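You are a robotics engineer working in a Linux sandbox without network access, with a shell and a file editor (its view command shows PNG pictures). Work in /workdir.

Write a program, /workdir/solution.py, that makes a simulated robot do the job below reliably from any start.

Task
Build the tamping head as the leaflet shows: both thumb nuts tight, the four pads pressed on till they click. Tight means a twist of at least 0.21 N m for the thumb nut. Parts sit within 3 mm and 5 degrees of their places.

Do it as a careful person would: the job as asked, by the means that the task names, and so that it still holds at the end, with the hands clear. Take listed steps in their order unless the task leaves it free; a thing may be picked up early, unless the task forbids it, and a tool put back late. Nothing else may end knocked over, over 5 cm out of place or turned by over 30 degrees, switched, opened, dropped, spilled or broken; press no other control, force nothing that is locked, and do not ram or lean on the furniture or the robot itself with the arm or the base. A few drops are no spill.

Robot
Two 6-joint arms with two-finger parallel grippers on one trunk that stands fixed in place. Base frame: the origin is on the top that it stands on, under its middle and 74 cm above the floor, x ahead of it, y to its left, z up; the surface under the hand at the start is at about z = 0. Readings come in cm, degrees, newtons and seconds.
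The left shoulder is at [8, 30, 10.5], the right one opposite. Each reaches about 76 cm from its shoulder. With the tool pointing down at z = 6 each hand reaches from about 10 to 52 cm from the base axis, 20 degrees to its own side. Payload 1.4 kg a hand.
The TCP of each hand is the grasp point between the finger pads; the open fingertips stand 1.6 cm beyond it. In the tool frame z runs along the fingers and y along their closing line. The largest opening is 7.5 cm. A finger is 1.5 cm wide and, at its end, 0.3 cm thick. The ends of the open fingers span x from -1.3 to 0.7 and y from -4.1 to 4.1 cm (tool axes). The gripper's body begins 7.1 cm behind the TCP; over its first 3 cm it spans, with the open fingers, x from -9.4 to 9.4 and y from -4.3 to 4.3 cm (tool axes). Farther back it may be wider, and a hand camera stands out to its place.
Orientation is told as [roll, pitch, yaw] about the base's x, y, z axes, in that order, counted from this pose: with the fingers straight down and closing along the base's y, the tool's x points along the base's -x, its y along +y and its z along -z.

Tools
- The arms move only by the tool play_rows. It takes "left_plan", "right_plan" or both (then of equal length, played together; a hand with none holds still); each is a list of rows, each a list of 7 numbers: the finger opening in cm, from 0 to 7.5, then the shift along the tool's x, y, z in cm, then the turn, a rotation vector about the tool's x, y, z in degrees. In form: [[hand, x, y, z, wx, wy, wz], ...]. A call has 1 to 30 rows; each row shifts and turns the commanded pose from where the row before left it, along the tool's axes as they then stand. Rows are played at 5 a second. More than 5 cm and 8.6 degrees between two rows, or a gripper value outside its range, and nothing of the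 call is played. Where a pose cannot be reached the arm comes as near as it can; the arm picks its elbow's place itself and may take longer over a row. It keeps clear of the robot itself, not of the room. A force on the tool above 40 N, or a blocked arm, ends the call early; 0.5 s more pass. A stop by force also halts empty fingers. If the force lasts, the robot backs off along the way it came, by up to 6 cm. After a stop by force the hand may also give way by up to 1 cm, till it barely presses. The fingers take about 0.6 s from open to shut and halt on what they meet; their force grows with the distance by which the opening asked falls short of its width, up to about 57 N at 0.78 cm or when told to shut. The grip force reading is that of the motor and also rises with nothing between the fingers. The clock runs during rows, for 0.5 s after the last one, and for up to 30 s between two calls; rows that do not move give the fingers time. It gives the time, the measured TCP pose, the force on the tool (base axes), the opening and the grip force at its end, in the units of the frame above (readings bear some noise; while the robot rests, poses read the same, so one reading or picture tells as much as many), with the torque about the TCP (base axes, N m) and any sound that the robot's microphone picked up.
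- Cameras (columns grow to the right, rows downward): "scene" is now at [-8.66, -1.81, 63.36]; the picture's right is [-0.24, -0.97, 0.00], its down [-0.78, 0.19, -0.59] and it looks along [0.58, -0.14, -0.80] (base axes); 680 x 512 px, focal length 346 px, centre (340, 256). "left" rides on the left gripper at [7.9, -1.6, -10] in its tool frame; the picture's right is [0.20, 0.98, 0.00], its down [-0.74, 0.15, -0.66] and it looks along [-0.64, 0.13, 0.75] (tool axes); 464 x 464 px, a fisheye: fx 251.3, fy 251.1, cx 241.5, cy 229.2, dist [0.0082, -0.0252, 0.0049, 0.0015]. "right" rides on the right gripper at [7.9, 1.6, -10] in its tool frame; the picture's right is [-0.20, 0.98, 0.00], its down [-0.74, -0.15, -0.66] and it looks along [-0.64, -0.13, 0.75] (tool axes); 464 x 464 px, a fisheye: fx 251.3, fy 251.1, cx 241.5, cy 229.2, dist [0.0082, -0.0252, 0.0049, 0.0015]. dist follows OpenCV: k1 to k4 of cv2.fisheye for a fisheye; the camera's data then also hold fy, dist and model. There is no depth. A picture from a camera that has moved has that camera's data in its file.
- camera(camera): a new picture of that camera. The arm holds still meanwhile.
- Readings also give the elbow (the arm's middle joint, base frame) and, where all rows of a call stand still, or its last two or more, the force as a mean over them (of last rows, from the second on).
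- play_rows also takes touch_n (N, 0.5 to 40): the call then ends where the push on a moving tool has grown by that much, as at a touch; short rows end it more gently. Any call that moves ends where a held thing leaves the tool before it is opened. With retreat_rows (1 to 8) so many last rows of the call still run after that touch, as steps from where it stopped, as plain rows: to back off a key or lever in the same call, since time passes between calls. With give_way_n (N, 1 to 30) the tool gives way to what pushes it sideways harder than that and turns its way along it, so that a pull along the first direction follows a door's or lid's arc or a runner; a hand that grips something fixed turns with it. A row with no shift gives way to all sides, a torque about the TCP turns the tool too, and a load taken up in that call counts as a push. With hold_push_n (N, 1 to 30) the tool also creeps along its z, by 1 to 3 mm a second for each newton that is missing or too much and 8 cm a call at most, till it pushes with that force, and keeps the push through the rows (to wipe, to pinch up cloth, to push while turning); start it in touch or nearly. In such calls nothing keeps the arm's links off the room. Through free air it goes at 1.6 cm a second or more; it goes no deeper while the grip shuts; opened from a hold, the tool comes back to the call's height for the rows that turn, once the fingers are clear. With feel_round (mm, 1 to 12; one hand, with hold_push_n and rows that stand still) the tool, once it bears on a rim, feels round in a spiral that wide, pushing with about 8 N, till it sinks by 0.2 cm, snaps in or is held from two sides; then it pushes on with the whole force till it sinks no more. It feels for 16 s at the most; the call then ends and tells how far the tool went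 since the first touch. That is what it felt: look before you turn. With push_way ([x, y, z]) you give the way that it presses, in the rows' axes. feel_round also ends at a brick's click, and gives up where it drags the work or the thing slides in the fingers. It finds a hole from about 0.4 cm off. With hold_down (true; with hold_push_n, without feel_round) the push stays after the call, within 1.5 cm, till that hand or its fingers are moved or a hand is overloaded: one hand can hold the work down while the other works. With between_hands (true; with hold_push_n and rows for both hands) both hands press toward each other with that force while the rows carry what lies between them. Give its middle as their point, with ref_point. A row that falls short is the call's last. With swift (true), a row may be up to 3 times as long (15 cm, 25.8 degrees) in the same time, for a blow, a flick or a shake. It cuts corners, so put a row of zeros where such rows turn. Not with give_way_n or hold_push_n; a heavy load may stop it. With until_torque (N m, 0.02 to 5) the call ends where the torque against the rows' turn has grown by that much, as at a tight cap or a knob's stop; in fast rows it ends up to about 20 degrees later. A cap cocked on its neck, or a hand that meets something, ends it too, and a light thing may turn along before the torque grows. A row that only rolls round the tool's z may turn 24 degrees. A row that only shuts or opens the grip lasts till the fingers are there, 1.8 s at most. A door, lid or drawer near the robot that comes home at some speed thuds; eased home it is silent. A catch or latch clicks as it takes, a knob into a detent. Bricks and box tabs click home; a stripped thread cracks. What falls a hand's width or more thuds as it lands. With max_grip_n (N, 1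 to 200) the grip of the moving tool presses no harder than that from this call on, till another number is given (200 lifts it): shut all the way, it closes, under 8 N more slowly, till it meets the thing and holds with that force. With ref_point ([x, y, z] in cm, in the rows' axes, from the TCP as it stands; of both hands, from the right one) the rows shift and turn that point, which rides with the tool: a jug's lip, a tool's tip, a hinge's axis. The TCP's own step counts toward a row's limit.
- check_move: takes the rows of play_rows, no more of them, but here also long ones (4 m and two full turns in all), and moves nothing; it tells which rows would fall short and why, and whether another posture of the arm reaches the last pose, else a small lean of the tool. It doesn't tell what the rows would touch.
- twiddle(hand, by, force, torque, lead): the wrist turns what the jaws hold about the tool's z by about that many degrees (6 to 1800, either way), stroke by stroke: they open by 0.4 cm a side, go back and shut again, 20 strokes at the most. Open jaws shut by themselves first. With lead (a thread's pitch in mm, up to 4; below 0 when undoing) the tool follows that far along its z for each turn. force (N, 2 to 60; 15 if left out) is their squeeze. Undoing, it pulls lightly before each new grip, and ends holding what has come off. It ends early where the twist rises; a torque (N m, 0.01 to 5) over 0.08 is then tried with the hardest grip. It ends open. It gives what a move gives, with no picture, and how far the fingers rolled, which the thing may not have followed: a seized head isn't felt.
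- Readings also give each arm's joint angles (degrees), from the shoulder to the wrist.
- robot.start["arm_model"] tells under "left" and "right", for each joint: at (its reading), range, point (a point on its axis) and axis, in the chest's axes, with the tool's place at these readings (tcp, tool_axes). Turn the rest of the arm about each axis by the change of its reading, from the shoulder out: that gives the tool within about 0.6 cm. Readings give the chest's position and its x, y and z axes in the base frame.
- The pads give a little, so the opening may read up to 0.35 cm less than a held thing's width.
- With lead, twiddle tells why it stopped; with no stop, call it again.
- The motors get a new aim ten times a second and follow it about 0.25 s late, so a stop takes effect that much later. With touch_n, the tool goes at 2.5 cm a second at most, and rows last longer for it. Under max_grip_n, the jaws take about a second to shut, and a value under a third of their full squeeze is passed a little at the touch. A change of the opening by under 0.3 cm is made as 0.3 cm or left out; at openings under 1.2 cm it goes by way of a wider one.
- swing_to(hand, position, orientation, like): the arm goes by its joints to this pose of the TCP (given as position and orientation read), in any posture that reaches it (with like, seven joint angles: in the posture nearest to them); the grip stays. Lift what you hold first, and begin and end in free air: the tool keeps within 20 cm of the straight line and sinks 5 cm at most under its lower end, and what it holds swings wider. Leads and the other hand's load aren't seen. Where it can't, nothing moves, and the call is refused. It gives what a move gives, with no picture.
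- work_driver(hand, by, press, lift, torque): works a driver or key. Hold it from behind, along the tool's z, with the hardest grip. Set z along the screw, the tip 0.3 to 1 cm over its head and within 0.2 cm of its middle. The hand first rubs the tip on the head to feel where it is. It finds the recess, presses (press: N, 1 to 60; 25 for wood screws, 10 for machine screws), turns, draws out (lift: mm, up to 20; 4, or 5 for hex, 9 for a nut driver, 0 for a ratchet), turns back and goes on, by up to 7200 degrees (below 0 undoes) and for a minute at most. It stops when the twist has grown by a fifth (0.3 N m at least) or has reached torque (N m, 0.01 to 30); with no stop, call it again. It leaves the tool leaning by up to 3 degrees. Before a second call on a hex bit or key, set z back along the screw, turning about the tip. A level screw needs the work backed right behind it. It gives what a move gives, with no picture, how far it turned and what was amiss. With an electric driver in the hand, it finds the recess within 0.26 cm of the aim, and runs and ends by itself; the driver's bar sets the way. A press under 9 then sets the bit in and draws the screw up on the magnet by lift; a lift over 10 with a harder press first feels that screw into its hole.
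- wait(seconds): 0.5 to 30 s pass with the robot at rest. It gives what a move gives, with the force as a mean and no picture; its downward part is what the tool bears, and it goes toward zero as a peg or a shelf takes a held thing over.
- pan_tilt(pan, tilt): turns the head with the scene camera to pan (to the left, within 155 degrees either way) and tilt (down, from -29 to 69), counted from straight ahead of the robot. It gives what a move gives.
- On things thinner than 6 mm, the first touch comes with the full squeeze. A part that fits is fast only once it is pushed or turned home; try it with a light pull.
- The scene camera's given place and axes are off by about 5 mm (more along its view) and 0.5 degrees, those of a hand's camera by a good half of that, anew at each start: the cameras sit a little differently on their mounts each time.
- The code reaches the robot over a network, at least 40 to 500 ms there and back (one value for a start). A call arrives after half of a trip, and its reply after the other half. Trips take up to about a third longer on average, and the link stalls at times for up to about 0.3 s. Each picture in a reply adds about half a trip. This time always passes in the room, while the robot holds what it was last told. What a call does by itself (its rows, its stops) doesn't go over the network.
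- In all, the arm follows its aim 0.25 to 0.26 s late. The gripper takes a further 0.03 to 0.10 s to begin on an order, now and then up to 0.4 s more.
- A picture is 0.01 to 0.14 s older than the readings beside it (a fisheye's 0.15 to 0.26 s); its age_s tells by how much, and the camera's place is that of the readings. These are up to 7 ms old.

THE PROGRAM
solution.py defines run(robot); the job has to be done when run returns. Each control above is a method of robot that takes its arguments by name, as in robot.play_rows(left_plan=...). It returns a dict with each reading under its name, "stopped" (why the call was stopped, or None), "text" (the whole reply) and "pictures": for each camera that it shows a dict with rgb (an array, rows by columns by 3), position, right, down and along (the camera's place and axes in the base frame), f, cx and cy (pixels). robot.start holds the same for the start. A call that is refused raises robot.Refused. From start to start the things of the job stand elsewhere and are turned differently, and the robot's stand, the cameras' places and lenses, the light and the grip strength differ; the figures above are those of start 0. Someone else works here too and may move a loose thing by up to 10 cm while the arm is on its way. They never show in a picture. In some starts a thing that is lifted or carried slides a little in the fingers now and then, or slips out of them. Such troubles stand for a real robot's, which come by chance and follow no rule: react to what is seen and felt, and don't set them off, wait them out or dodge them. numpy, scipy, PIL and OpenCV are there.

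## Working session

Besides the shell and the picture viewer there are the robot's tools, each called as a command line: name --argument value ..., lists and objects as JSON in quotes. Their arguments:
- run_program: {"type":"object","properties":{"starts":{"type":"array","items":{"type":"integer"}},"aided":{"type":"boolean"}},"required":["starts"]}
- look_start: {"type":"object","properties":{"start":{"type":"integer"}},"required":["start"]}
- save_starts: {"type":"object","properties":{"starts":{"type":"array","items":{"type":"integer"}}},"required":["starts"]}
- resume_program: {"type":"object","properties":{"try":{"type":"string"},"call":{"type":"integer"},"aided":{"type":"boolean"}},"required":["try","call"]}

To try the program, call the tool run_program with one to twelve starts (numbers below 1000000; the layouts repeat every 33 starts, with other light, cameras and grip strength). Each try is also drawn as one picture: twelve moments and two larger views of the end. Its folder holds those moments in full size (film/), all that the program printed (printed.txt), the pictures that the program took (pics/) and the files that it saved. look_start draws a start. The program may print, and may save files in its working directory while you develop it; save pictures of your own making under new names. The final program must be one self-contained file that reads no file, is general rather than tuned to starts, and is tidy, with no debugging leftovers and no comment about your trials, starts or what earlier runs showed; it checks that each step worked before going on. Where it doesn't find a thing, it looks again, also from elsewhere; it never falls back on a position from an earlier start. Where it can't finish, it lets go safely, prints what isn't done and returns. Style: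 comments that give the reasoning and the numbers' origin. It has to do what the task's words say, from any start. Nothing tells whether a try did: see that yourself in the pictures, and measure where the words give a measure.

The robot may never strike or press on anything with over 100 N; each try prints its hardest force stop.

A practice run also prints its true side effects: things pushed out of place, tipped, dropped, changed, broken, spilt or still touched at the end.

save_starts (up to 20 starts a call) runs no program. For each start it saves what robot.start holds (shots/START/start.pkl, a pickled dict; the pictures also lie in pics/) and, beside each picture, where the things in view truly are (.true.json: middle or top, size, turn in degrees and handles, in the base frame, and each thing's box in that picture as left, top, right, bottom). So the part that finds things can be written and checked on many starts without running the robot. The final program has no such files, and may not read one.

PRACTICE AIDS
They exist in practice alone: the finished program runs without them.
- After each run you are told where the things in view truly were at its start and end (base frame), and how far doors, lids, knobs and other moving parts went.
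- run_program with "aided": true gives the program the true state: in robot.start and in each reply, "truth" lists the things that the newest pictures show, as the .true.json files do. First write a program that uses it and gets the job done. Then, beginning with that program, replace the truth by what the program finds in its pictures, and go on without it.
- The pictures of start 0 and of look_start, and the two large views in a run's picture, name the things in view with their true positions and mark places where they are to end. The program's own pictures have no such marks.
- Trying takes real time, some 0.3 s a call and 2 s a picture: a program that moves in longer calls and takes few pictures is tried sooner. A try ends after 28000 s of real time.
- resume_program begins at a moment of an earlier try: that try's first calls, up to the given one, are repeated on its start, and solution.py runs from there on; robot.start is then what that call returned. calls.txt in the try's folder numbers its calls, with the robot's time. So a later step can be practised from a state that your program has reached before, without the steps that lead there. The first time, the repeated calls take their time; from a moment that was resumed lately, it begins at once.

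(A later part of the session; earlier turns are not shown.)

```bash
cd /workdir && cat src/5_arm.py src/6_belief.py src/7_plan.py
```

```text
# ---------------------------------------------------------------------------- moving an arm

# As measured on the joints, in degrees: how far friction lets each trail its command, how that
# grows with each N m of load, how far each N m makes it sag, and how far its link trails the
# motor through play in the gears.
BAND = np.array([0.3, 0.28, 0.3, 0.55, 0.55, 0.45])
BAND_GROWTH = 0.12
SAG = np.array([0, 0.035, 0.02, 0.55, 1.0, 0])
SLACK = np.array([0.17, 0.06, 0.03, 0.03, 0.09, 0.06])
STIFFNESS = np.radians([80, 80, 80, 10, 10, 10])  # N m for each degree of lag
USUAL_LOADS = np.array([0, 7, 4.5, 0, 0, 0])
SHOULDER = np.array([0, 1, 0, 0, 0, 0])
PITCH = np.array([0, 1, 1, 1, 0, 0])
WIDE_OPEN = 7.5

# What is unknown of an arm, with its spread: each joint's offset (degrees), its change with the
# joint's load (degrees for each N m), and the step from the camera's stated mount to its true one.
ARM_SPREAD = [2.0] * 6 + [0.01, 0.2, 0.25, 0.45, 0.4, 0.01] + [0.25, 0.25, 0.4, 0.35, 0.35, 0.35]


class Arm:
    """Joint angles are true ones, as far as known, unless they are called reading or command."""

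    def __init__(self, robot, side, errors):
        self.robot, self.side, self.errors = robot, side, errors
        self.linkage = Linkage(robot.start, side)
        self.opening, self.held, self.command = WIDE_OPEN, None, None
        self.habit = np.zeros((2, 6))  # what this arm adds to the middle and to the width of each band
        self.read(robot.start)
        self.stated_mount = inv(self.linkage.place(self.reading)) @ View(robot.start['pictures'][side]).frame

    def read(self, reply):
        self.reply = reply
        turn = Rotation.from_euler('xyz', reply[self.side + '_orientation'], degrees=True).as_matrix() @ DOWN
        told = np.array(reply[self.side + '_joint angles'])[self.linkage.moving]
        # The pose is read to finer steps than the joint angles.
        finer = self.linkage.solve(pose(turn, reply[self.side + '_position']))
        self.reading = finer if abs(finer - told).max() < 1 else told
        self.gap = reply[self.side + '_finger_gap']
        if self.command is None or 'commanded pose is now the measured' in reply['text']:
            self.command = self.reading

    def burden(self, joints):
        """The torque of the held part on each joint; the motors do not know of it."""
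        if self.held is None:
            return np.zeros(6)
        middle = self.linkage.place(joints) @ self.held.frame @ np.r_[self.held.kind.balls[:, :3].mean(0), 1]
        return -self.linkage.levers(joints, middle[..., :3])[..., 2] * self.held.kind.weight / 100

    def error(self, joints, errors=None):
        errors = self.errors if errors is None else errors
        return errors[..., :6] + errors[..., 6:12] * (self.linkage.loads(joints) + self.burden(joints) - USUAL_LOADS)

    @property
    def pull(self):
        """For each joint, the way it was last pulled, from -1 to 1."""
        return np.clip((self.command - self.reading) / 0.15, -1, 1)

    @property
    def joints(self):
        return self.reading + self.error(self.reading) - SLACK * self.pull

    @property
    def tool(self):
        return self.linkage.place(self.joints)

    @property
    def mount(self):
        return self.stated_mount @ to_pose(self.errors[12:])

    def trail(self, joints, way):
        """How far each joint trails its command while it turns that way. For way 0 it is the middle
        of the band in which friction holds the joint."""
        loads, burden = self.linkage.loads(joints), self.burden(joints)
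        width = BAND + BAND_GROWTH * abs(loads + burden) + self.habit[1]
        return way * width - SAG * loads - burden / STIFFNESS + self.habit[0]

    def balls(self, joints, opening, held=None):
        """Arm, hand and load as balls: centres for each posture, and radii."""
        hand = hand_balls(opening, self.mount[:3, 3])
        if held is not None:
            hand = np.vstack([hand, np.c_[carry(held.frame, held.kind.balls[:, :3]), held.kind.balls[:, 3]]])
        centres, radii = arm_balls(self.linkage, joints)
        return np.concatenate([carry(self.linkage.place(joints), hand[:, :3]), centres], -2), np.r_[hand[:, 3], radii]

    def anchor(self):
        """Rows count from the commanded pose, which no reading tells and which drifts; a swing sets it."""
        command = np.clip(self.reading + self.trail(self.reading, 0), *self.linkage.limits)
        tool = self.linkage.place(command)
        orientation = Rotation.from_matrix(tool[:3, :3] @ DOWN).as_euler('xyz', degrees=True)
        try:
            reply = self.robot.swing_to(hand=self.side, position=tool[:3, 3].tolist(), orientation=orientation.tolist())
        except self.robot.Refused:
            return
        self.command = command
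        self.read(reply)

    def play(self, commands, **options):
        """Plays joint commands, one a row or split where that is too long. Tells whether all were played."""
        path = [self.command]
        for command in commands:
            ends = np.array([path[-1], np.clip(command, *self.linkage.limits)])
            for count in itertools.count(1):
                tools = self.linkage.place(np.linspace(*ends, count + 1))
                steps = to_step(inv(tools[:-1]) @ tools[1:])
                if length(steps[:, :3]).max() < 4 and length(steps[:, 3:]).max() < 8.3:
                    break
            path.extend(np.linspace(*ends, count + 1)[1:])
        tools = self.linkage.place(np.array(path))
        rows = np.c_[np.full(len(path) - 1, self.opening), to_step(inv(tools[:-1]) @ tools[1:])]
        for first in range(0, len(rows), 30):
            reply = self.robot.play_rows(**{self.side + '_plan': rows[first:first + 30].tolist()}, **options)
            self.command = path[min(first + 30, len(rows))]
            self.read(reply)
            if reply['stopped'] or 'out of reach' in reply['text']:
                if self.command is not self.reading:
                    self.anchor()
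                return False
        return True

    def lead(self, path):
        """Commands that lead each joint by what it trails. A joint that need not move is left be."""
        at, command, commands = self.joints, self.command, []
        way = np.zeros(6)
        for goal in path:
            moves = (abs(goal - at) > 0.12) | ((goal - at) * way > 0)
            way, at = np.where(moves, np.sign(goal - at), way), np.where(moves, goal, at)
            reading = goal - self.error(goal - self.errors[:6]) + way * SLACK
            command = np.where(moves, reading + self.trail(reading, way), command)
            commands.append(command)
        return commands

    def steady(self, commands, free=True, **options):
        """Plays commands and lets the arm come to rest. The robot takes up a small change of the
        command only along with a larger one, so the shoulder's is stirred within its friction.
        A free move, one that touches nothing, shows how far the joints trail."""
        before, last = self.reading, commands[-1]
        recent = last - [self.command, *commands][max(len(commands) - 3, 0)]
        down = recent[1] > 0 if abs(recent[1]) > 1 else last[1] > (before + self.trail(before, 0))[1]
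        if len(commands) > 3 and recent[1]:
            down = recent[1] > 0
        stirred = last - SHOULDER * (0.6 if down else -0.6)
        done = self.play([*commands, stirred, last, stirred, last], **options)
        if done and free:
            way = np.sign(recent) * ((self.reading - before) * np.sign(recent) > 0.15) * (abs(recent) > 0.05)
            surprise = np.clip(self.command - self.reading - self.trail(self.reading, way), -0.5, 0.5)
            self.habit = np.clip(self.habit + 0.25 * surprise * (abs(way), way), [[-0.6], [-0.2]], 0.6)
        return done

    def follow(self, path, **options):
        return self.steady(self.lead(path), **options)

    def line(self, goal, pace, start=None):
        """Postures along the straight line to a tool pose, pace cm (or twice as many degrees) apart."""
        start = self.tool if start is None else start
        step = to_step(inv(start) @ goal)
        count = int(max(length(step[:3]), length(step[3:]) / 2) / pace) + 1
        path = self.linkage.solve(np.array([start @ to_pose(step * (i + 1) / count) for i in range(count)]))
        if self.linkage.leeway(path - self.errors[:6]).min() < 0.5:
            raise Trouble('a straight move is out of reach')
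        return path

    def glide(self, goal, pace=1.0, **options):
        return self.follow(self.line(goal, pace), **options)

    def landing(self, goal, point, joints, span):
        """The turns of the shoulder and the wrist that take a point of the tool from where a posture
        has it to where the goal pose has it. With a span, the tool's yaw is brought right too."""
        tool = self.linkage.place(joints)
        spot = carry(tool, point)
        rates = np.radians(np.c_[self.linkage.levers(joints, spot), self.linkage.hinges(joints)[1][:, 2]]).T
        miss = np.r_[carry(goal, point) - spot, np.radians(to_step(goal @ inv(tool))[5])]
        free = [1, 3, 4, 5] if span else [1, 3, 4]
        change = np.zeros(6)
        change[free] = np.linalg.solve(rates[:len(free), free], miss[:len(free)])
        aside = rates[:, 3:] @ change[3:] * (1, 1, 1, span)
        return change, length(aside)

    def settle(self, goal, point, height, within=0.05, span=0.0):
        """Stops a height above a tool pose, so that lowering by the shoulder alone, with the other
        joints held by their friction, lands a point of the tool within so much of its place.
        The heavy joints move in jerks, so the wrist makes up for their small errors."""
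        posture = self.linkage.solve(goal)
        if self.linkage.leeway(posture - self.errors[:6]) < 1:
            raise Trouble('a place is out of reach')
        spot = carry(goal, point)
        hover = posture + SHOULDER * np.degrees(height / self.linkage.levers(posture, spot)[1, 2])
        if abs(hover - self.joints).max() > 2.5 and not self.glide(self.linkage.place(hover), 0.7):
            raise Trouble('the way to a place is barred')
        for _ in range(8):
            off = posture - self.joints
            coarse = np.where(abs(off) > (0.35, np.inf, 1.2, np.inf, np.inf, np.inf if span else 1.5), off, 0)
            change, miss = self.landing(goal, point, self.joints + SHOULDER * off + coarse, span)
            sink = change[1] + hover[1] - self.joints[1]  # what the shoulder lacks of the hovering height
            change = coarse + np.where(abs(change) > 0.05, change, 0)
            change[1] = sink if abs(sink) > 0.55 else 0
            if miss < within and not change[:3].any():
                return True
            self.steady([self.nudged(change)] * 2)
        return False

    def nudged(self, change):
        """The command for a small change of the joints; it errs on the short side. Pitch joints that
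        are to stay get the middle of their bands, where a jolt does not shift them."""
        way = np.sign(change)
        lag = np.maximum((self.command - self.reading) * way, self.trail(self.reading, 0.85 * way) * way)
        rest = np.where(PITCH, self.reading + self.trail(self.reading, 0), self.command)
        return np.where(way, self.reading + change + way * lag + SLACK * (way - self.pull), rest)

    def lower(self, point, z, **options):
        """Lowers (or raises) a point of the tool to a height by the shoulder alone."""
        spot = carry(self.tool, point)
        change = SHOULDER * np.degrees((z - spot[2]) / self.linkage.levers(self.joints, spot)[1, 2])
        rest = self.nudged(np.zeros(6))
        start = np.where(SHOULDER, self.reading + self.trail(self.reading, np.sign(change)), rest)
        return self.steady([rest, *np.linspace(start, start + change, 2 + int(abs(z - spot[2]) / 0.3))], **options)

    def relax(self):
        """Takes the push off the joints without moving them."""
        self.play([self.reading + self.trail(self.reading, 0)] * 2)

    def set_opening(self, opening, **options):
        self.opening = opening
        self.play([self.nudged(np.zeros(6))] * (6 if opening == 0 else 2), **options)

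    def bearing(self, point, force):
        """The command that makes the tool, as it stands, bear with a force on a point."""
        lag = self.linkage.levers(self.joints, point) @ force / 100 / STIFFNESS
        return self.reading + lag + self.trail(self.reading, np.clip(lag / 0.5, -1, 1))


# ---------------------------------------------------------------------------- calibration

def finger_outline(side, opening):
    """The fingers' edges as the hand's camera sees them against the mat, on the tool's plane x = 0.4."""
    near = [(3.17, -2.91), (3.48, 0.16), (3.71, 1.35), (3.95, 1.7), (4.08, 1.52), (4.45, -0.56), (4.55, -1.07),
            (5.32, -2.92)]
    far = [(-5.37, -2.71), (-4.66, -1.0), (-4.16, 1.77), (-3.87, 1.57), (-3.69, 1.27), (-3.18, 0.17), (-2.63, -1.91),
           (-2.42, -2.81)]
    edges = []
    for corners in near, far:
        points = np.c_[np.full(8, 0.4), corners]
        points[:, 1] -= np.sign(points[:, 1]) * (WIDE_OPEN - opening) / 2
        edges += [straight(a, b, np.cross(X, unit(b - a)), DARK, 0.2) for a, b in zip(points, points[1:])]
    mirror = (1, 1, 1) if side == 'right' else (1, -1, 1)
    return np.vstack(edges) * np.r_[mirror * 3, 1, 1, 1]


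# What the arm's model leaves unexplained from one posture to the next, as a step of the camera.
UNEXPLAINED = deviations(0.05, 0.05, 0.05, 0.12, 0.12, 0.12)


class SeeingArm(Arm):
    """An arm that learns its errors, and where the manifold stands for it, with a Kalman filter."""

    def __init__(self, robot, side):
        self.state = np.zeros(6 + len(ARM_SPREAD))  # a step of the manifold, then the arm's errors
        self.spread = deviations(*[1e-3] * 6, *ARM_SPREAD)
        self.manifold = None
        self.calibrated = False
        super().__init__(robot, side, self.state[6:])

    def look(self):
        view = View(self.robot.camera(camera=self.side)['pictures'][self.side])
        view.frame = self.tool @ self.mount
        view.blockers = self.in_the_way()
        return view

    def in_the_way(self):
        return [solid.at(self.tool) for solid in finger_solids(self.gap)]

    def loosen(self, distance, angle):
        """The manifold may have slid on the mat by about so much."""
        self.spread[:6, :6] += deviations(distance, distance, 0, 0, 0, angle)

    def rates(self, frame, in_hand=False):
        """How a thing seems to step, in its own frame, with each unknown of the arm."""
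        errors = np.eye(len(ARM_SPREAD)) * 1e-3
        joints = self.joints + self.error(self.reading, errors) * (not in_hand)
        cameras = self.linkage.place(joints) @ self.mount @ np.array([to_pose(step) for step in errors[:, 12:]])
        return np.c_[np.zeros((6, 6)), to_step(inv(frame) @ self.tool @ self.mount @ inv(cameras) @ frame).T / 1e-3]

    def doubt(self, frame, rates, in_hand=False):
        """The covariance of where a thing seems to be."""
        camera = inv(frame) @ self.tool @ self.mount
        lever = to_step(camera @ np.array([to_pose(step) for step in np.eye(6) * 1e-3]) @ inv(camera)).T / 1e-3
        return rates @ self.spread @ rates.T + lever @ UNEXPLAINED @ lever.T * (0.1 if in_hand else 1)

    def learn(self, expected, fit, rates, doubt):
        gain = self.spread @ rates.T @ np.linalg.inv(doubt)
        self.state += gain @ to_step(inv(expected) @ fit.frame)
        self.spread -= gain @ (doubt - fit.covariance) @ gain.T
        self.spread = (self.spread + self.spread.T) / 2
        self.manifold = self.manifold @ to_pose(self.state[:6])
        self.state[:6] = 0

    def sight_fingers(self, view):
        """The open fingers in the picture tell how the camera sits on the hand."""
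        tool, blockers, view.blockers = self.tool, view.blockers, []
        rates = self.rates(tool, True)
        doubt = self.doubt(tool, rates, True) + deviations(0.04, 0.03, 0.04, 0.3, 0.3, 0.3)
        fit = view.find(tool, lambda eye: finger_outline(self.side, self.gap), doubt)
        view.blockers = blockers
        if fit.good(0.6):
            self.learn(tool, fit, rates, doubt)
            view.frame = self.tool @ self.mount
        return fit.good(0.6)

    def sight_manifold(self, view, outline):
        """Learns from the manifold in the picture. Returns its pose as seen from this posture, or None."""
        rates = self.rates(self.manifold)
        rates[:, :6] = np.eye(6)
        spread = self.spread.copy()
        for distance, angle, share in (0.02, 0.04, 0.5), (0.7, 2, 0.55):  # it may have been nudged
            self.loosen(distance, angle)
            doubt = self.doubt(self.manifold, rates)
            fit = view.find(self.manifold, outline, doubt)
            if fit.good(share, 35):
                break
        else:
            self.spread = spread
            return None
        seen = inv(view.frame) @ fit.frame
        self.learn(self.manifold, fit, rates, doubt)
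        view.frame = self.tool @ self.mount
        return view.frame @ seen

    def sight(self, view, frame, outline, spread, in_hand=False):
        """Fits a thing that lies within spread of frame."""
        return view.find(frame, outline, spread + self.doubt(frame, self.rates(frame, in_hand), in_hand))



# ---------------------------------------------------------------------------- planning

# The camera mast stands on a foot at the origin and leans back to the head; each arm has a base plate.
MAST = [Solid(drum(5.5, 0, 1.5, 0.6)), Solid(drum(4.3, 0, 8, 0.8)),
        Solid(np.vstack([drum(2.8, 3, 4, 1.5), drum(2.8, 44, 45, -12.4)]))]
ROBOT = MAST + [Solid(drum(9, 50, 72, -15))] + [Solid(box((3, 11), (19 * s, 41 * s), (0, 1))) for s in (1, -1)]
TUCKED = np.array([0, -60, 122, 76, 90, 0.0])  # the hand drawn in over its shoulder
RAISED = np.array([0, -12, 78, 70, 90, 0.0])  # the hand about 30 cm ahead of its shoulder and as high
ROOMY = 4.0  # cm; more clearance than this is not told apart
LEANS = np.arange(-40, 71, 10)


def clearance(balls, solids, floor=0.0):
    """For each posture, the least gap from its balls to the solids and to a floor."""
    centres, radii = balls
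    gaps = np.minimum(centres[..., 2] - radii - floor, ROOMY)
    radii = np.broadcast_to(radii, centres.shape[:-1])
    lowest, highest = centres - radii[..., None] - ROOMY, centres + radii[..., None] + ROOMY
    least, most = lowest.reshape(-1, 3).min(0), highest.reshape(-1, 3).max(0)
    for solid in solids:
        low, high = solid.corners.min(0), solid.corners.max(0)
        if (most > low).all() and (least < high).all():
            near = ((highest > low) & (lowest < high)).all(-1)
            gaps[near] = np.minimum(gaps[near], solid.distance(centres[near]) - radii[near])
    return gaps.min(-1)


def room(arm, joints, balls, solids, floor):
    """The clearance of an arm, also that of its hand and load from its own foot and upper arm."""
    centres, radii = balls
    gaps = clearance(balls, solids, floor)
    shoulder, elbow = np.moveaxis(arm.linkage.hinges(joints)[0][..., None, 1:3, :], -2, 0)
    for start, end, radius in (arm.linkage.points[0] * (1, 1, 0), shoulder, 5.5), (shoulder, elbow, 4.5):
        span, offsets = end - start, centres[..., :-ARM_BALLS, :] - start
        share = np.clip((offsets * span).sum(-1) / (span * span).sum(-1), 0, 1)
        gaps = np.minimum(gaps, (length(offsets - share[..., None] * span) - radius - radii[:-ARM_BALLS]).min(-1))
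    return gaps


def foot(arm):
    return Solid(drum(6.0, 0, 16) + arm.linkage.points[0] * (1, 1, 0))


def arm_solids(arm, joints):
    """An arm in a posture, as an obstacle for the other one."""
    centres, radii = arm.balls(joints, WIDE_OPEN, arm.held)
    corners = centres[:, None] + radii[:, None, None] * np.vstack([np.eye(3), -np.eye(3)]) * 1.2
    upper = np.vstack([corners[-ARM_BALLS:-5].reshape(-1, 3), foot(arm).corners[12:]])
    return [Solid(piece.reshape(-1, 3)) for piece in (corners[:-ARM_BALLS], corners[-6:], upper)] + [foot(arm)]


def spins(kind):
    """The turns about the upright that leave a part as it is."""
    return pose(turns(Z, np.arange(0, 360, kind.symmetry or 10)))


def grips(kind, leans=LEANS):
    """Tool poses in a part's frame, by lean and by yaw. The hand may lean about the line along
    which its fingers close: their faces stay upright, and it reaches farther and higher."""
    return spins(kind) @ (shift(z=kind.grip) @ pose(turns(Y, -leans) @ DOWN) @ shift(*-PINCH))[:, None]


def effort(arm, tools, lifts, opening, solids, spare=2.5):
    """How awkward each tool pose is, with those straight above it; infinite where it won't do.
    spare is the least leeway of the joints."""
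    joints = arm.linkage.solve(np.stack([shift(z=lift) @ tools for lift in lifts]))
    leeway = arm.linkage.leeway(joints - arm.errors[:6]).min(0)
    gaps = np.zeros(leeway.shape)
    reached = leeway > spare
    if reached.any():
        balls = arm.balls(joints[:, reached], opening)
        floor = np.where(balls[1] < 1.5, -1.2, -0.3)  # the fingertips may come down to the mat
        gaps[reached] = room(arm, joints[:, reached], balls, solids, floor).min(0)
    cost = (np.maximum(16 - leeway, 0) / 8) ** 2 + (np.maximum(1.3 - gaps, 0) / 0.5) ** 2
    cost += np.nan_to_num((joints[0, ..., 5] / 150) ** 2 + ((joints[0, ..., 4] - 90) / 60) ** 2)
    return np.where(gaps > 0.15, cost, np.inf)


def overlook(arm, tool, solids):
    """A posture about straight above a tool pose, with the hand and its load over all loose parts."""
    joints = arm.linkage.solve(tool) + np.insert(box(range(-44, 1, 2), range(-15, 31, 5), range(-25, 26, 5)), [0, 3, 3], 0, 1)
    balls, tools = arm.balls(joints, WIDE_OPEN, arm.held), arm.linkage.place(joints)
    cost = length(tools[:, :3, 3] - tool[:3, 3] - 8 * Z) + length(to_step(inv(tool) @ tools)[:, 3:]) / 8
    cost += 4 * np.maximum(2.5 - room(arm, joints, balls, solids, 7.5), 0) + 9 * np.maximum(4 - arm.linkage.leeway(joints), 0)
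    return joints[np.argmin(cost)]


def route(arm, goal, solids):
    """Postures that lead to a goal posture with room to spare, and high over the parts on a long way."""
    start = arm.joints

    def lifted(joints):
        return [joints] + [joints + (hub - joints) * share * (PITCH if share < 1 else [0, 1, 1, 1, 1, 1])
                           for hub in (RAISED, TUCKED) for share in (0.25, 0.5, 0.75, 1)]

    def duration(stops):
        return abs(np.diff(stops, axis=0) * (1.5, 1.5, 1, 0.7, 0.5, 0.4)).max(1).sum()

    tries = [np.array([start, up, down, goal]) for up in lifted(start) for down in lifted(goal)]
    best, least = None, -np.inf
    for stops in sorted(tries, key=duration):
        path = np.vstack([np.linspace(a, b, int(duration([a, b]) / 3) + 2)[1:] for a, b in zip(stops, stops[1:])
                          if duration([a, b]) > 0] or [goal[None]])
        postures = np.vstack([start, path])
        centres, radii = arm.balls(postures, arm.opening, arm.held)
        gaps, heights = room(arm, postures, (centres, radii), solids, -3), (centres[..., 2] - radii).min(1)
        # Near its ends the way may be as tight and as low as they are.
        ways = [length(centres[:, 0] - centres[end, 0]) for end in (0, -1)]
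        wanted = np.minimum.reduce([gaps[0] + 0.25 * ways[0], gaps[-1] + 0.25 * ways[1], 0 * gaps + 3.2])
        high = np.minimum.reduce([heights[0] + 0.4 * ways[0] - 1.5, heights[-1] + 0.4 * ways[1] - 1.5, 0 * gaps + 11])
        spare = min((gaps - wanted).min() + 0.2, (heights - high).min())
        if spare >= 0:
            return path
        if spare > least and gaps.min() > min(gaps[0], gaps[-1], 1.2) - 0.2 and heights.min() > min(*heights[[0, -1]], 3) - 0.3:
            best, least = path, spare
    if best is None:
        raise Trouble(f'there is no clear way for the {arm.side} arm')
    return best


def lookouts(arm, points, solids, count, distances):
    """Postures, unlike each other, from which the hand's camera sees all the points, with ample room."""
    draws = np.random.default_rng(0).uniform(-1, 1, (6000, 6))
    joints = (0, 25, 70, 55, 90, 0) + draws * (25, 50, 55, 28, 35, 105)
    joints[:, 0] += arm.linkage.swivel_to(points.mean(0))
    cameras = arm.linkage.place(joints) @ arm.mount
    local = carry(inv(cameras), points)
    off = np.degrees(np.arccos(unit(local)[..., 2])).max(1)
    away = length(local.mean(1))
    steep = (cameras[:, 2, 3] - points[:, 2].mean()) / away
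    cost = np.maximum(off - 38, 0) / 3 + abs(away - np.clip(away, *distances)) / 4 + np.maximum(0.6 - steep, 0) * 12
    order = [i for i in np.argsort(cost)[:600] if off[i] < 50]
    balls = arm.balls(joints[order], WIDE_OPEN)
    order = np.array(order, int)[(room(arm, joints[order], balls, solids, 8) >= ROOMY) & (arm.linkage.leeway(joints[order]) > 4)]
    if not len(order):
        return []
    joints, cost = joints[order], cost[order]
    chosen = [np.argmin(cost + off[order] / 20)]
    while len(chosen) < min(count, len(joints)):
        apart = length((joints[:, None] - joints[chosen]) * (1, 1.5, 1.5, 1.5, 1.2, 0.6)).min(1)
        chosen.append(np.argmax(apart - 20 * cost))
    return joints[chosen]
```

```bash
cd /workdir && cat src/8_bench.py src/8b_handling.py
```

```text
# ---------------------------------------------------------------------------- the bench

PARTS = {BARREL: 4, ROD: 4, PLATE: 1, NUT: 2, PAD: 4}
FURNITURE = {LEAFLET: 1, CARTON: 3, HOLDER: 1}
# How far the arms are swung outward (at first they are only drawn in), and the head's pans and tilts.
SURVEY = [(None, [(0, 50)]), (-25, [(-50, 62), (50, 62)]), (20, [(0, 50), (-75, 55), (75, 55)])]
SURE = 0.8  # a thing in plain sight scores about 1, and look-alikes stay under this


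def standing(thing, doubt):
    """The covariance of a thing that stands flat on the mat."""
    return deviations(doubt, doubt, 0.02, 0.1, 0.1, 2.5 * doubt if thing.kind.symmetry else 0.01)


def upright(frame):
    return pose((0, 0, heading(frame[:3, 0])), frame[:3, 3])


def stock(sightings, wanted, least, known):
    """The likeliest things among sightings from several views, each at the mean of its places."""
    things = []
    for score, thing in sorted(sightings, key=lambda sighting: -sighting[0]):
        if score < least or sum(other.kind is thing.kind for other in things) >= wanted.get(thing.kind, 0):
            continue
        twins = [other.place for other_score, other in sightings
                 if other.kind is thing.kind and other_score > 0.9 * score and length(other.place - thing.place) < 3]
        thing = Thing(thing.kind, pose(thing.frame[:3, :3], np.mean(twins, 0)))
        if not any(clash(thing, other) for other in things + known):
            things.append(thing)
    return things


class Bench:
    """What stands where, and how the arms get about between it."""

    def __init__(self, robot):
        self.robot = robot
        self.arms = [SeeingArm(robot, side) for side in ('left', 'right')]
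        self.furniture = []
        self.loose = []  # parts on the mat
        self.fitted = []  # parts on the manifold, in its frame

    def other(self, arm):
        return self.arms[arm is self.arms[0]]

    def work(self):
        return [Thing(MANIFOLD, np.eye(4))] + self.fitted

    def work_solids(self, arm, without=None):
        work = [] if arm.manifold is None else self.work()
        return [solid for thing in work if thing is not without for solid in thing.solids(arm.manifold)]

    def loose_solids(self, without=None):
        return [solid for thing in self.loose if thing is not without for solid in thing.solids()]

    def fixtures(self, arm, without=None):
        """All that is in an arm's way, but for the moving links of the other one."""
        return (self.loose_solids(without) + self.work_solids(arm, without) + ROBOT + [foot(self.other(arm))]
                + [solid for thing in self.furniture for solid in thing.solids()])

    def obstacles(self, arm, without=None):
        other = self.other(arm)
        return self.fixtures(arm, without) + arm_solids(other, other.joints)

    # ---- getting about

    def travel(self, arm, goal):
        if not arm.follow(route(arm, goal, self.obstacles(arm))):
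            raise Trouble(f'the {arm.side} arm was stopped on its way')

    def park(self, arm, outward=25, solids=()):
        """Tucks an arm in, swung about so far outward as the room allows."""
        shoulder = arm.linkage.points[0]
        postures = np.tile(TUCKED, (25, 1))
        postures[:, 0] = arm.joints[0]
        if outward is not None:
            postures[:, 0] = arm.linkage.swivel_to(shoulder + turns(Z, np.sign(shoulder[1]) * outward) @ X)
        aside = np.arange(-12, 13) * 7.5
        postures[:, 0] += aside
        gaps = clearance(arm.balls(postures, WIDE_OPEN, arm.held), self.obstacles(arm) + list(solids))
        goal = postures[np.argmax(gaps - abs(aside) / 100)]
        if abs(goal - arm.joints).max() > 6:
            self.travel(arm, goal)

    def make_room(self, arm, joints):
        """Parks the other arm where it leaves room for a posture of this one."""
        self.park(self.other(arm), solids=arm_solids(arm, joints))

    # ---- looking from the head

    def lacking(self):
        """How many parts of each kind are neither fitted nor in a hand."""
        placed = self.fitted + [arm.held for arm in self.arms if arm.held]
        return {kind: count - sum(thing.kind is kind for thing in placed) for kind, count in PARTS.items()}

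    def unfound(self):
        return [kind for kind, count in self.lacking().items() if count > sum(thing.kind is kind for thing in self.loose)]

    def survey(self):
        """Finds the loose parts, and the first time all else, with the arms out of the way in turn."""
        first = self.arms[0].manifold is None
        kinds = [kind for kind, count in self.lacking().items() if count] + ([MANIFOLD, *FURNITURE] if first else [])
        sightings = []
        for outward, looks in SURVEY:
            for arm in self.arms:
                self.park(arm, outward)
            for pan, tilt in looks:
                self.robot.pan_tilt(pan=pan, tilt=tilt)
                view = View(self.robot.camera(camera='scene')['pictures']['scene'])
                view.blockers = MAST + ([] if first else self.work_solids(self.arms[0]))
                sightings += spot(view, kinds, (35, 0), 65)
            if first:
                self.furniture = stock(sightings, FURNITURE, 0.6, [])
                for manifold in stock(sightings, {MANIFOLD: 1}, SURE, []):
                    for arm in self.arms:
                        arm.manifold = manifold.frame
            if self.arms[0].manifold is not None:
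                known = self.furniture + [Thing(MANIFOLD, self.arms[0].manifold)]
                self.loose = stock(sightings, self.lacking(), SURE if looks is not SURVEY[-1][1] else 0.4, known)
            print('survey', outward, [k.name for k in self.unfound()], [(t.kind.name, *t.place[:2].round().tolist()) for t in self.furniture])  #DBG
            if not first and not self.unfound():
                return
        if self.arms[0].manifold is None:
            raise Trouble('the manifold is nowhere to be seen')

    # ---- looking from a hand

    def calibrate(self, arm):
        """Shows the manifold to the hand's camera from unlike postures, to learn the arm's errors."""
        arm.loosen(1.0, 1.8)
        arm.opening = WIDE_OPEN
        ends = carry(arm.manifold, box((-15.5, 15.5), [0], [DECK]))
        self.park(self.other(arm))
        fingers, seen = False, 0
        for joints in lookouts(arm, ends, self.obstacles(arm), 7, (15, 28)):
            self.travel(arm, joints)
            view = arm.look()
            fingers = fingers or arm.sight_fingers(view)
            seen += self.sight_work(arm, view) is not None
        arm.calibrated = fingers and seen >= 4
        print('calibrated', arm.side, fingers, seen, arm.errors[:6], to_step(arm.manifold))  #DBG

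    def sight_work(self, arm, view):
        view.blockers = arm.in_the_way() + self.loose_solids() + (arm.held.solids(arm.tool) if arm.held else [])
        return arm.sight_manifold(view, joint_outline(self.work()))

    def refine(self, arm, view, thing, doubt):
        """Finds just where a part stands on the mat. Tells whether it is there, or None if out of sight."""
        view.blockers = (arm.in_the_way() + self.loose_solids(thing) + self.work_solids(arm) + MAST
                         + (arm.held.solids(arm.tool) if arm.held else []))
        if len(view.visible(thing.frame, thing.kind.outline)) < 22:
            return None
        fit = arm.sight(view, thing.frame, thing.kind.outline, standing(thing, doubt))
        if fit.good():
            thing.frame, thing.doubt = upright(fit.frame), 0.4
        return fit.good()

    def look_around(self, arm, place):
        """Brings the parts around a place up to date, as someone may have moved one. Returns those
        that should be in sight and are not."""
        view = arm.look()
        around = sorted((thing for thing in self.loose if length((thing.place - place)[:2]) < 15),
                        key=lambda thing: length(thing.place - place))
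        gone = [thing for thing in around if self.refine(arm, view, thing, thing.doubt) is False]
        kinds = {thing.kind for thing in gone} | set(self.unfound())
        view.blockers = arm.in_the_way() + self.work_solids(arm) + MAST
        for score, seen in spot(view, kinds, place, 32) if kinds else []:
            known = [thing for thing in self.loose if thing not in gone] + self.furniture + [Thing(MANIFOLD, arm.manifold)]
            if score < 0.5 or any(clash(seen, thing) for thing in known) or not self.refine(arm, view, seen, 0.5):
                continue
            was = [thing for thing in gone if thing.kind is seen.kind]
            if was:
                thing = min(was, key=lambda thing: length(thing.place - seen.place))
                print('moved', thing.kind.name, thing.place, seen.place)  #DBG
                thing.frame = seen.frame
                gone.remove(thing)
            elif seen.kind in self.unfound():
                self.loose.append(seen)
        return gone


# ---------------------------------------------------------------------------- handling a part

SOCKET = 1.0  # how deep a pad sits on its rod
# How high over its seat a part first meets what it goes onto.
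ENTRY = {BARREL: SPIGOT_TOP - DECK, ROD: BARREL_TOP - SPIGOT_TOP, PLATE: ROD_TOP - BARREL_TOP,
         NUT: STUD_TOP - PLATE_TOP, PAD: SOCKET}
HOVER = 1.6  # cm over the entry at which a part arrives; a long move ends within 1 cm
LIFT = 3.5  # cm over a grasp at which the open fingertips are clear of the part
GRIP = 50  # N
RELAY = 5.0  # the effort that setting a part down and taking it anew counts for
LEAN_COST = np.where((LEANS < -30) | (LEANS > 40), np.inf, ((LEANS - 10) / 20) ** 2)  # the camera sees a seat best at 10


def wide(kind):
    return min(kind.width + 2.6, WIDE_OPEN)


def narrow(kind):
    return kind.width + 1.5


def likeliest(misses):
    """Where to try next, given the offsets that did not go in. The pictures are good to some 0.15 cm,
    and the tightest fit, that of the plate, takes 0.13 cm."""
    steps = np.arange(-0.6, 0.61, 0.03)
    offsets = box(steps, steps, [0])
    chance = np.exp(-0.5 * (length(offsets) / 0.16) ** 2)
    for miss in misses:
        chance *= 1 - 0.9 * np.exp(-(length(offsets - miss) / 0.15) ** 4)
    return offsets[cv2.GaussianBlur(chance.reshape(len(steps), -1), (0, 0), 2.5).argmax()]


class Handling(Bench):
    """Takes parts, carries them and puts them down."""

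    def __init__(self, robot):
        super().__init__(robot)
        self.setbacks = []  # arm, lean and place of each try that failed
        self.attempt = None  # the same for the try that is under way

    # ---- choosing

    def wariness(self, arm, place):
        """By lean, what failed tries at a place add to the effort."""
        return sum((1.0 + 4 * (np.arange(len(LEANS)) == lean) for who, lean, where in self.setbacks
                    if who is arm and length(where - place) < 2.5), np.zeros(len(LEANS)))

    def picking(self, arm, part):
        """By lean and yaw, the effort of taking a part off the mat or putting it there."""
        costs = effort(arm, part.frame @ grips(part.kind), (0, LIFT), wide(part.kind), self.fixtures(arm, part), 3)
        return costs + self.wariness(arm, part.place)[:, None]

    def placing(self, arm, kind, seat):
        """By lean, the effort of putting a part on a seat. It may lie a few degrees off in the hand."""
        frame = arm.manifold @ seat
        costs = effort(arm, frame @ grips(kind), (0, ENTRY[kind] + HOVER), narrow(kind), self.fixtures(arm), 5)
        return costs.min(1) + LEAN_COST + self.wariness(arm, frame[:3, 3])

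    def spots(self, kind, count):
        """Free places for a part. What lies between the robot and the manifold is surely bench."""
        arm = self.arms[0]
        corners = np.vstack([solid.corners for solid in ROBOT[-2:] + MAST[:1] + self.work_solids(arm)])
        bench = Solid(np.vstack([corners * (1, 1, 0) + z * Z for z in (-9, 9)]))
        frames = pose(turns(Z, np.arange(0, max(kind.symmetry, 1), 15)), box(range(8, 50, 2), range(-34, 35, 2), [0])[:, None])
        frames = frames.reshape(-1, 4, 4)
        balls = carry(frames, kind.balls[:, :3]), kind.balls[:, 3]
        gaps = clearance(balls, self.fixtures(arm) + [foot(arm)], -9)
        frames = frames[(gaps > min(3.5, 0.8 * gaps.max())) & (bench.distance(balls[0]).max(1) < 3)]
        return [Thing(kind, frame) for frame in np.random.default_rng(0).permutation(frames)[:count]]

    def plan(self, kind, seats):
        """The easiest move: an arm, a loose part, a lean, and the seat's number or else a spot on the
        mat from which the part can go on with the other arm or another lean."""
        arms = [arm for arm in self.arms if arm.calibrated]
        parts = [thing for thing in self.loose if thing.kind is kind]
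        picks = [np.array([self.picking(arm, part).min(1) for part in parts]) for arm in arms]
        places = [np.array([self.placing(arm, kind, seat) for seat in seats]) for arm in arms]
        moves = []

        def offer(arm, costs, target):
            part, lean = np.unravel_index(np.argmin(costs), costs.shape)
            moves.append((costs[part, lean] + 0.3 * (arm.reading[1] < TUCKED[1] + 6), arm, parts[part], lean, target))

        for arm, pick, place in zip(arms, picks, places):
            for number, costs in enumerate(place):
                offer(arm, pick + costs, number)
        if min(move[0] for move in moves) > RELAY + 1:
            for spot in self.spots(kind, 40):
                there = [self.picking(arm, spot).min(1) for arm in arms]
                onward = min((costs + place.min(0)).min() for costs, place in zip(there, places))
                for arm, pick, costs in zip(arms, picks, there):
                    offer(arm, pick + costs + onward + RELAY, spot)
        cost, *move = min(moves, key=lambda move: move[0])
        if cost == np.inf:
            raise Trouble(f'no arm can get a {kind.name} to its place')
        print('plan', kind.name, '%.1f' % cost, move[0].side, move[1].place[:2], LEANS[move[2]], move[3] if isinstance(move[3], int) else move[3].place)  #DBG
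        return move

    def easiest(self, arm, costs, tools):
        """Of tool poses with their efforts, the number of the best one that is not far to turn to."""
        if costs.min() == np.inf:
            raise Trouble(f'the {arm.side} hand cannot get there')
        return np.argmin(costs + np.nan_to_num(abs(arm.linkage.solve(tools)[:, 5] - arm.joints[5])) / 400)

    # ---- taking

    def pick(self, arm, part, lean):
        kind, planned = part.kind, part.place
        self.attempt = arm, lean, planned

        def best_grip():
            choice = grips(kind)[lean]
            return choice[self.easiest(arm, self.picking(arm, part)[lean], part.frame @ choice)]

        tool = part.frame @ best_grip()
        self.make_room(arm, arm.linkage.solve(tool))
        arm.opening = WIDE_OPEN
        self.travel(arm, overlook(arm, tool, self.obstacles(arm)))
        if part in self.look_around(arm, planned):
            self.loose.remove(part)
            raise Trouble(f'a {kind.name} is not where it was')
        if length(part.place - planned) > 4:
            raise Trouble(f'a {kind.name} has been moved')
        grip = best_grip()
        arm.anchor()
        arm.opening = wide(kind)
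        self.travel(arm, arm.linkage.solve(shift(z=LIFT) @ part.frame @ grip))
        span = 10.0 if kind.symmetry else 0.0
        for doubt, within in (part.doubt, 0.3), (0.15, 0.1):
            if not self.refine(arm, arm.look(), part, doubt):
                raise Trouble(f'a {kind.name} is not between the fingers')
            arm.settle(part.frame @ grip, PINCH, 1.0, within, span)
        for _ in range(3):
            arm.lower(PINCH, kind.grip)
            if abs(carry(arm.tool, PINCH)[2] - kind.grip) < 0.17:
                break
        arm.set_opening(0, max_grip_n=GRIP)
        if abs(arm.gap - kind.width + 0.12) > 0.35:
            raise Trouble(f'the fingers did not close on a {kind.name}')
        self.loose.remove(part)
        # The fingers square the part up, save along their faces.
        step = to_step(inv(arm.tool) @ part.frame @ grip)
        arm.held = Thing(kind, to_pose(step * (1, 0, 1, 0, 1, 0)) @ inv(grip))
        print('  picked', step, arm.gap, self.robot.n)  #DBG
        self.sight_held(arm, arm.look())
        self.rise(arm, LIFT)

    def check_hold(self, arm):
        if arm.gap < arm.held.kind.width - 0.7:
            raise Trouble(f'a {arm.held.kind.name} has slipped out of the hand')

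    def sight_held(self, arm, view):
        """Finds how the part lies in the hand. It can only slide and turn along the fingers' faces."""
        self.check_hold(arm)
        held = arm.held
        view.blockers = arm.in_the_way() + self.work_solids(arm) + self.loose_solids()
        closing = np.outer(*[held.frame[1, :3]] * 2)
        lever = np.eye(6)
        lever[:3, 3:] = np.radians(np.cross(np.eye(3), carry(inv(held.frame), PINCH)))
        for slide, turn in (0.2, 2.0), (0.6, 8.0):
            spread = np.zeros((6, 6))
            spread[:3, :3] = 0.04 ** 2 * closing + slide ** 2 * (np.eye(3) - closing)
            spread[3:, 3:] = turn ** 2 * closing + 0.4 ** 2 * (np.eye(3) - closing)
            fit = arm.sight(view, arm.tool @ held.frame, held.kind.outline, lever @ spread @ lever.T, in_hand=True)
            print('  held', to_step(inv(arm.tool @ held.frame) @ fit.frame), '%.2f %d' % (fit.share, fit.count))  #DBG
            if fit.good():
                held.frame = inv(arm.tool) @ fit.frame
                return True
        return False

    def rise(self, arm, height):
        """Lifts the hand straight up, or by the shoulder where that is out of reach."""
        try:
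            arm.glide(shift(z=height) @ arm.tool)
        except Trouble:
            arm.lower(PINCH, carry(arm.tool, PINCH)[2] + height)

    # ---- putting

    def aim(self, arm):
        """Looks at the part in the hand and at the manifold. Returns the manifold's pose."""
        view = arm.look()
        self.sight_held(arm, view)
        old = arm.manifold  #DBG
        seen = self.sight_work(arm, view)
        print('  work', None if seen is None else to_step(inv(old) @ seen), '%.2f %d' % (view.rec['fits'][-1]['share'], view.rec['fits'][-1]['count']))  #DBG
        return seen

    def bring(self, arm, seat):
        """Carries the held part over a seat. Returns the seat, turned as suits the arm."""
        kind, lift = arm.held.kind, ENTRY[arm.held.kind] + HOVER
        seats = seat @ spins(kind)
        tools = arm.manifold @ seats @ inv(arm.held.frame)
        best = self.easiest(arm, effort(arm, tools, (0, lift), narrow(kind), self.fixtures(arm), 1.5), tools)
        # The plate would hide the rods, so it first stops beside them, on the side away from the camera.
        for aside in (5, 2.5, 0) if kind is PLATE else (0,):
            joints = arm.linkage.solve(shift(z=lift) @ tools[best] @ shift(y=-aside * np.sign(arm.mount[1, 3])))
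            if arm.linkage.leeway(joints - arm.errors[:6]) > 1.5:
                break
        self.make_room(arm, joints)
        self.travel(arm, joints)
        return seats[best]

    def height(self, arm, goal):
        return (arm.tool @ arm.held.frame)[2, 3] - goal[2, 3]

    def enter(self, arm, seat):
        """Gets the held part started on its seat, and returns its goal as found. Barrels and rods stand
        loose and tip at a push from the side, so it only dips straight down, and lifts to try again."""
        held, entry = arm.held, ENTRY[arm.held.kind]
        span = 7.0 if held.kind.symmetry else 0.0
        seen = self.aim(arm)
        if seen is None:
            raise Trouble('the manifold is not where it was')
        arm.settle(shift(z=entry) @ seen @ seat @ inv(held.frame), held.place, 0.8, 0.3, span)
        misses, drift = [], np.zeros(3)
        for number in range(12):
            if number % 4 == 0:
                again = self.aim(arm)
                goal = (seen if again is None else again) @ seat
            offset = likeliest(misses)
            ok = arm.settle(shift(*offset - drift + entry * Z) @ goal @ inv(held.frame), held.place, 0.8, 0.07, span)
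            for _ in range(2):
                if self.height(arm, goal) > entry - 0.55:
                    arm.lower(held.place, goal[2, 3] + entry - 0.9, free=False)
            self.check_hold(arm)
            landed = (carry(arm.tool, held.place) - goal[:3, 3]) * (1, 1, 0)
            print('  dip', ok, offset[:2], landed[:2], 'z %.2f' % (self.height(arm, goal) - entry), to_step(inv(goal) @ arm.tool @ held.frame)[3:], self.robot.n)  #DBG
            if self.height(arm, goal) < entry - 0.45:
                return shift(*landed) @ goal
            misses.append(landed)
            drift += 0.4 * (landed - offset)
            arm.lower(held.place, goal[2, 3] + entry + 0.9)
        raise Trouble(f'a {held.kind.name} does not go in')

    def sink(self, arm, goal):
        """Lowers the held part onto its goal in short steps, so that a jam meets little force."""
        stalls = 0
        while (before := self.height(arm, goal)) > 0.15:
            arm.glide(shift(z=max(before - 1.2, -0.35)) @ goal @ inv(arm.held.frame), 0.4, free=False)
            stalls = stalls + 1 if self.height(arm, goal) > before - 0.2 else 0
            print('  sink', to_step(inv(goal) @ arm.tool @ arm.held.frame))  #DBG
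            if stalls == 2:
                if self.height(arm, goal) > 0.4:
                    raise Trouble(f'a {arm.held.kind.name} sticks above its place')
                return

    def let_go(self, arm):
        kind = arm.held.kind
        arm.relax()
        gap = room(arm, arm.joints, arm.balls(arm.joints, wide(kind)), self.fixtures(arm), -9)
        arm.set_opening(wide(kind) if gap > 0.5 else narrow(kind))
        arm.held = None
        self.rise(arm, LIFT)

    def set_down(self, arm, spot):
        """Stands the held part on a free spot of the mat."""
        kind = spot.kind
        frames = spot.frame @ spins(kind)
        tools = frames @ inv(arm.held.frame)
        best = self.easiest(arm, effort(arm, tools, (0, LIFT), wide(kind), self.fixtures(arm), 1.5), tools)
        self.make_room(arm, arm.linkage.solve(tools[best]))
        self.travel(arm, overlook(arm, tools[best], self.obstacles(arm)))
        self.look_around(arm, spot.place)
        if clearance((carry(spot.frame, kind.balls[:, :3]), kind.balls[:, 3]), self.loose_solids(), -9) < 1.5:
            raise Trouble('a spot on the mat is no longer free')
        self.travel(arm, arm.linkage.solve(shift(z=LIFT) @ tools[best]))
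        self.sight_held(arm, arm.look())
        arm.glide(shift(z=1.2) @ frames[best] @ inv(arm.held.frame), 0.5)
        self.sink(arm, frames[best])
        arm.lower(arm.held.place, -0.5, free=False)
        part = Thing(kind, upright(arm.tool @ arm.held.frame), 0.5)
        part.frame[2, 3] = 0
        self.let_go(arm)
        self.loose.append(part)
```

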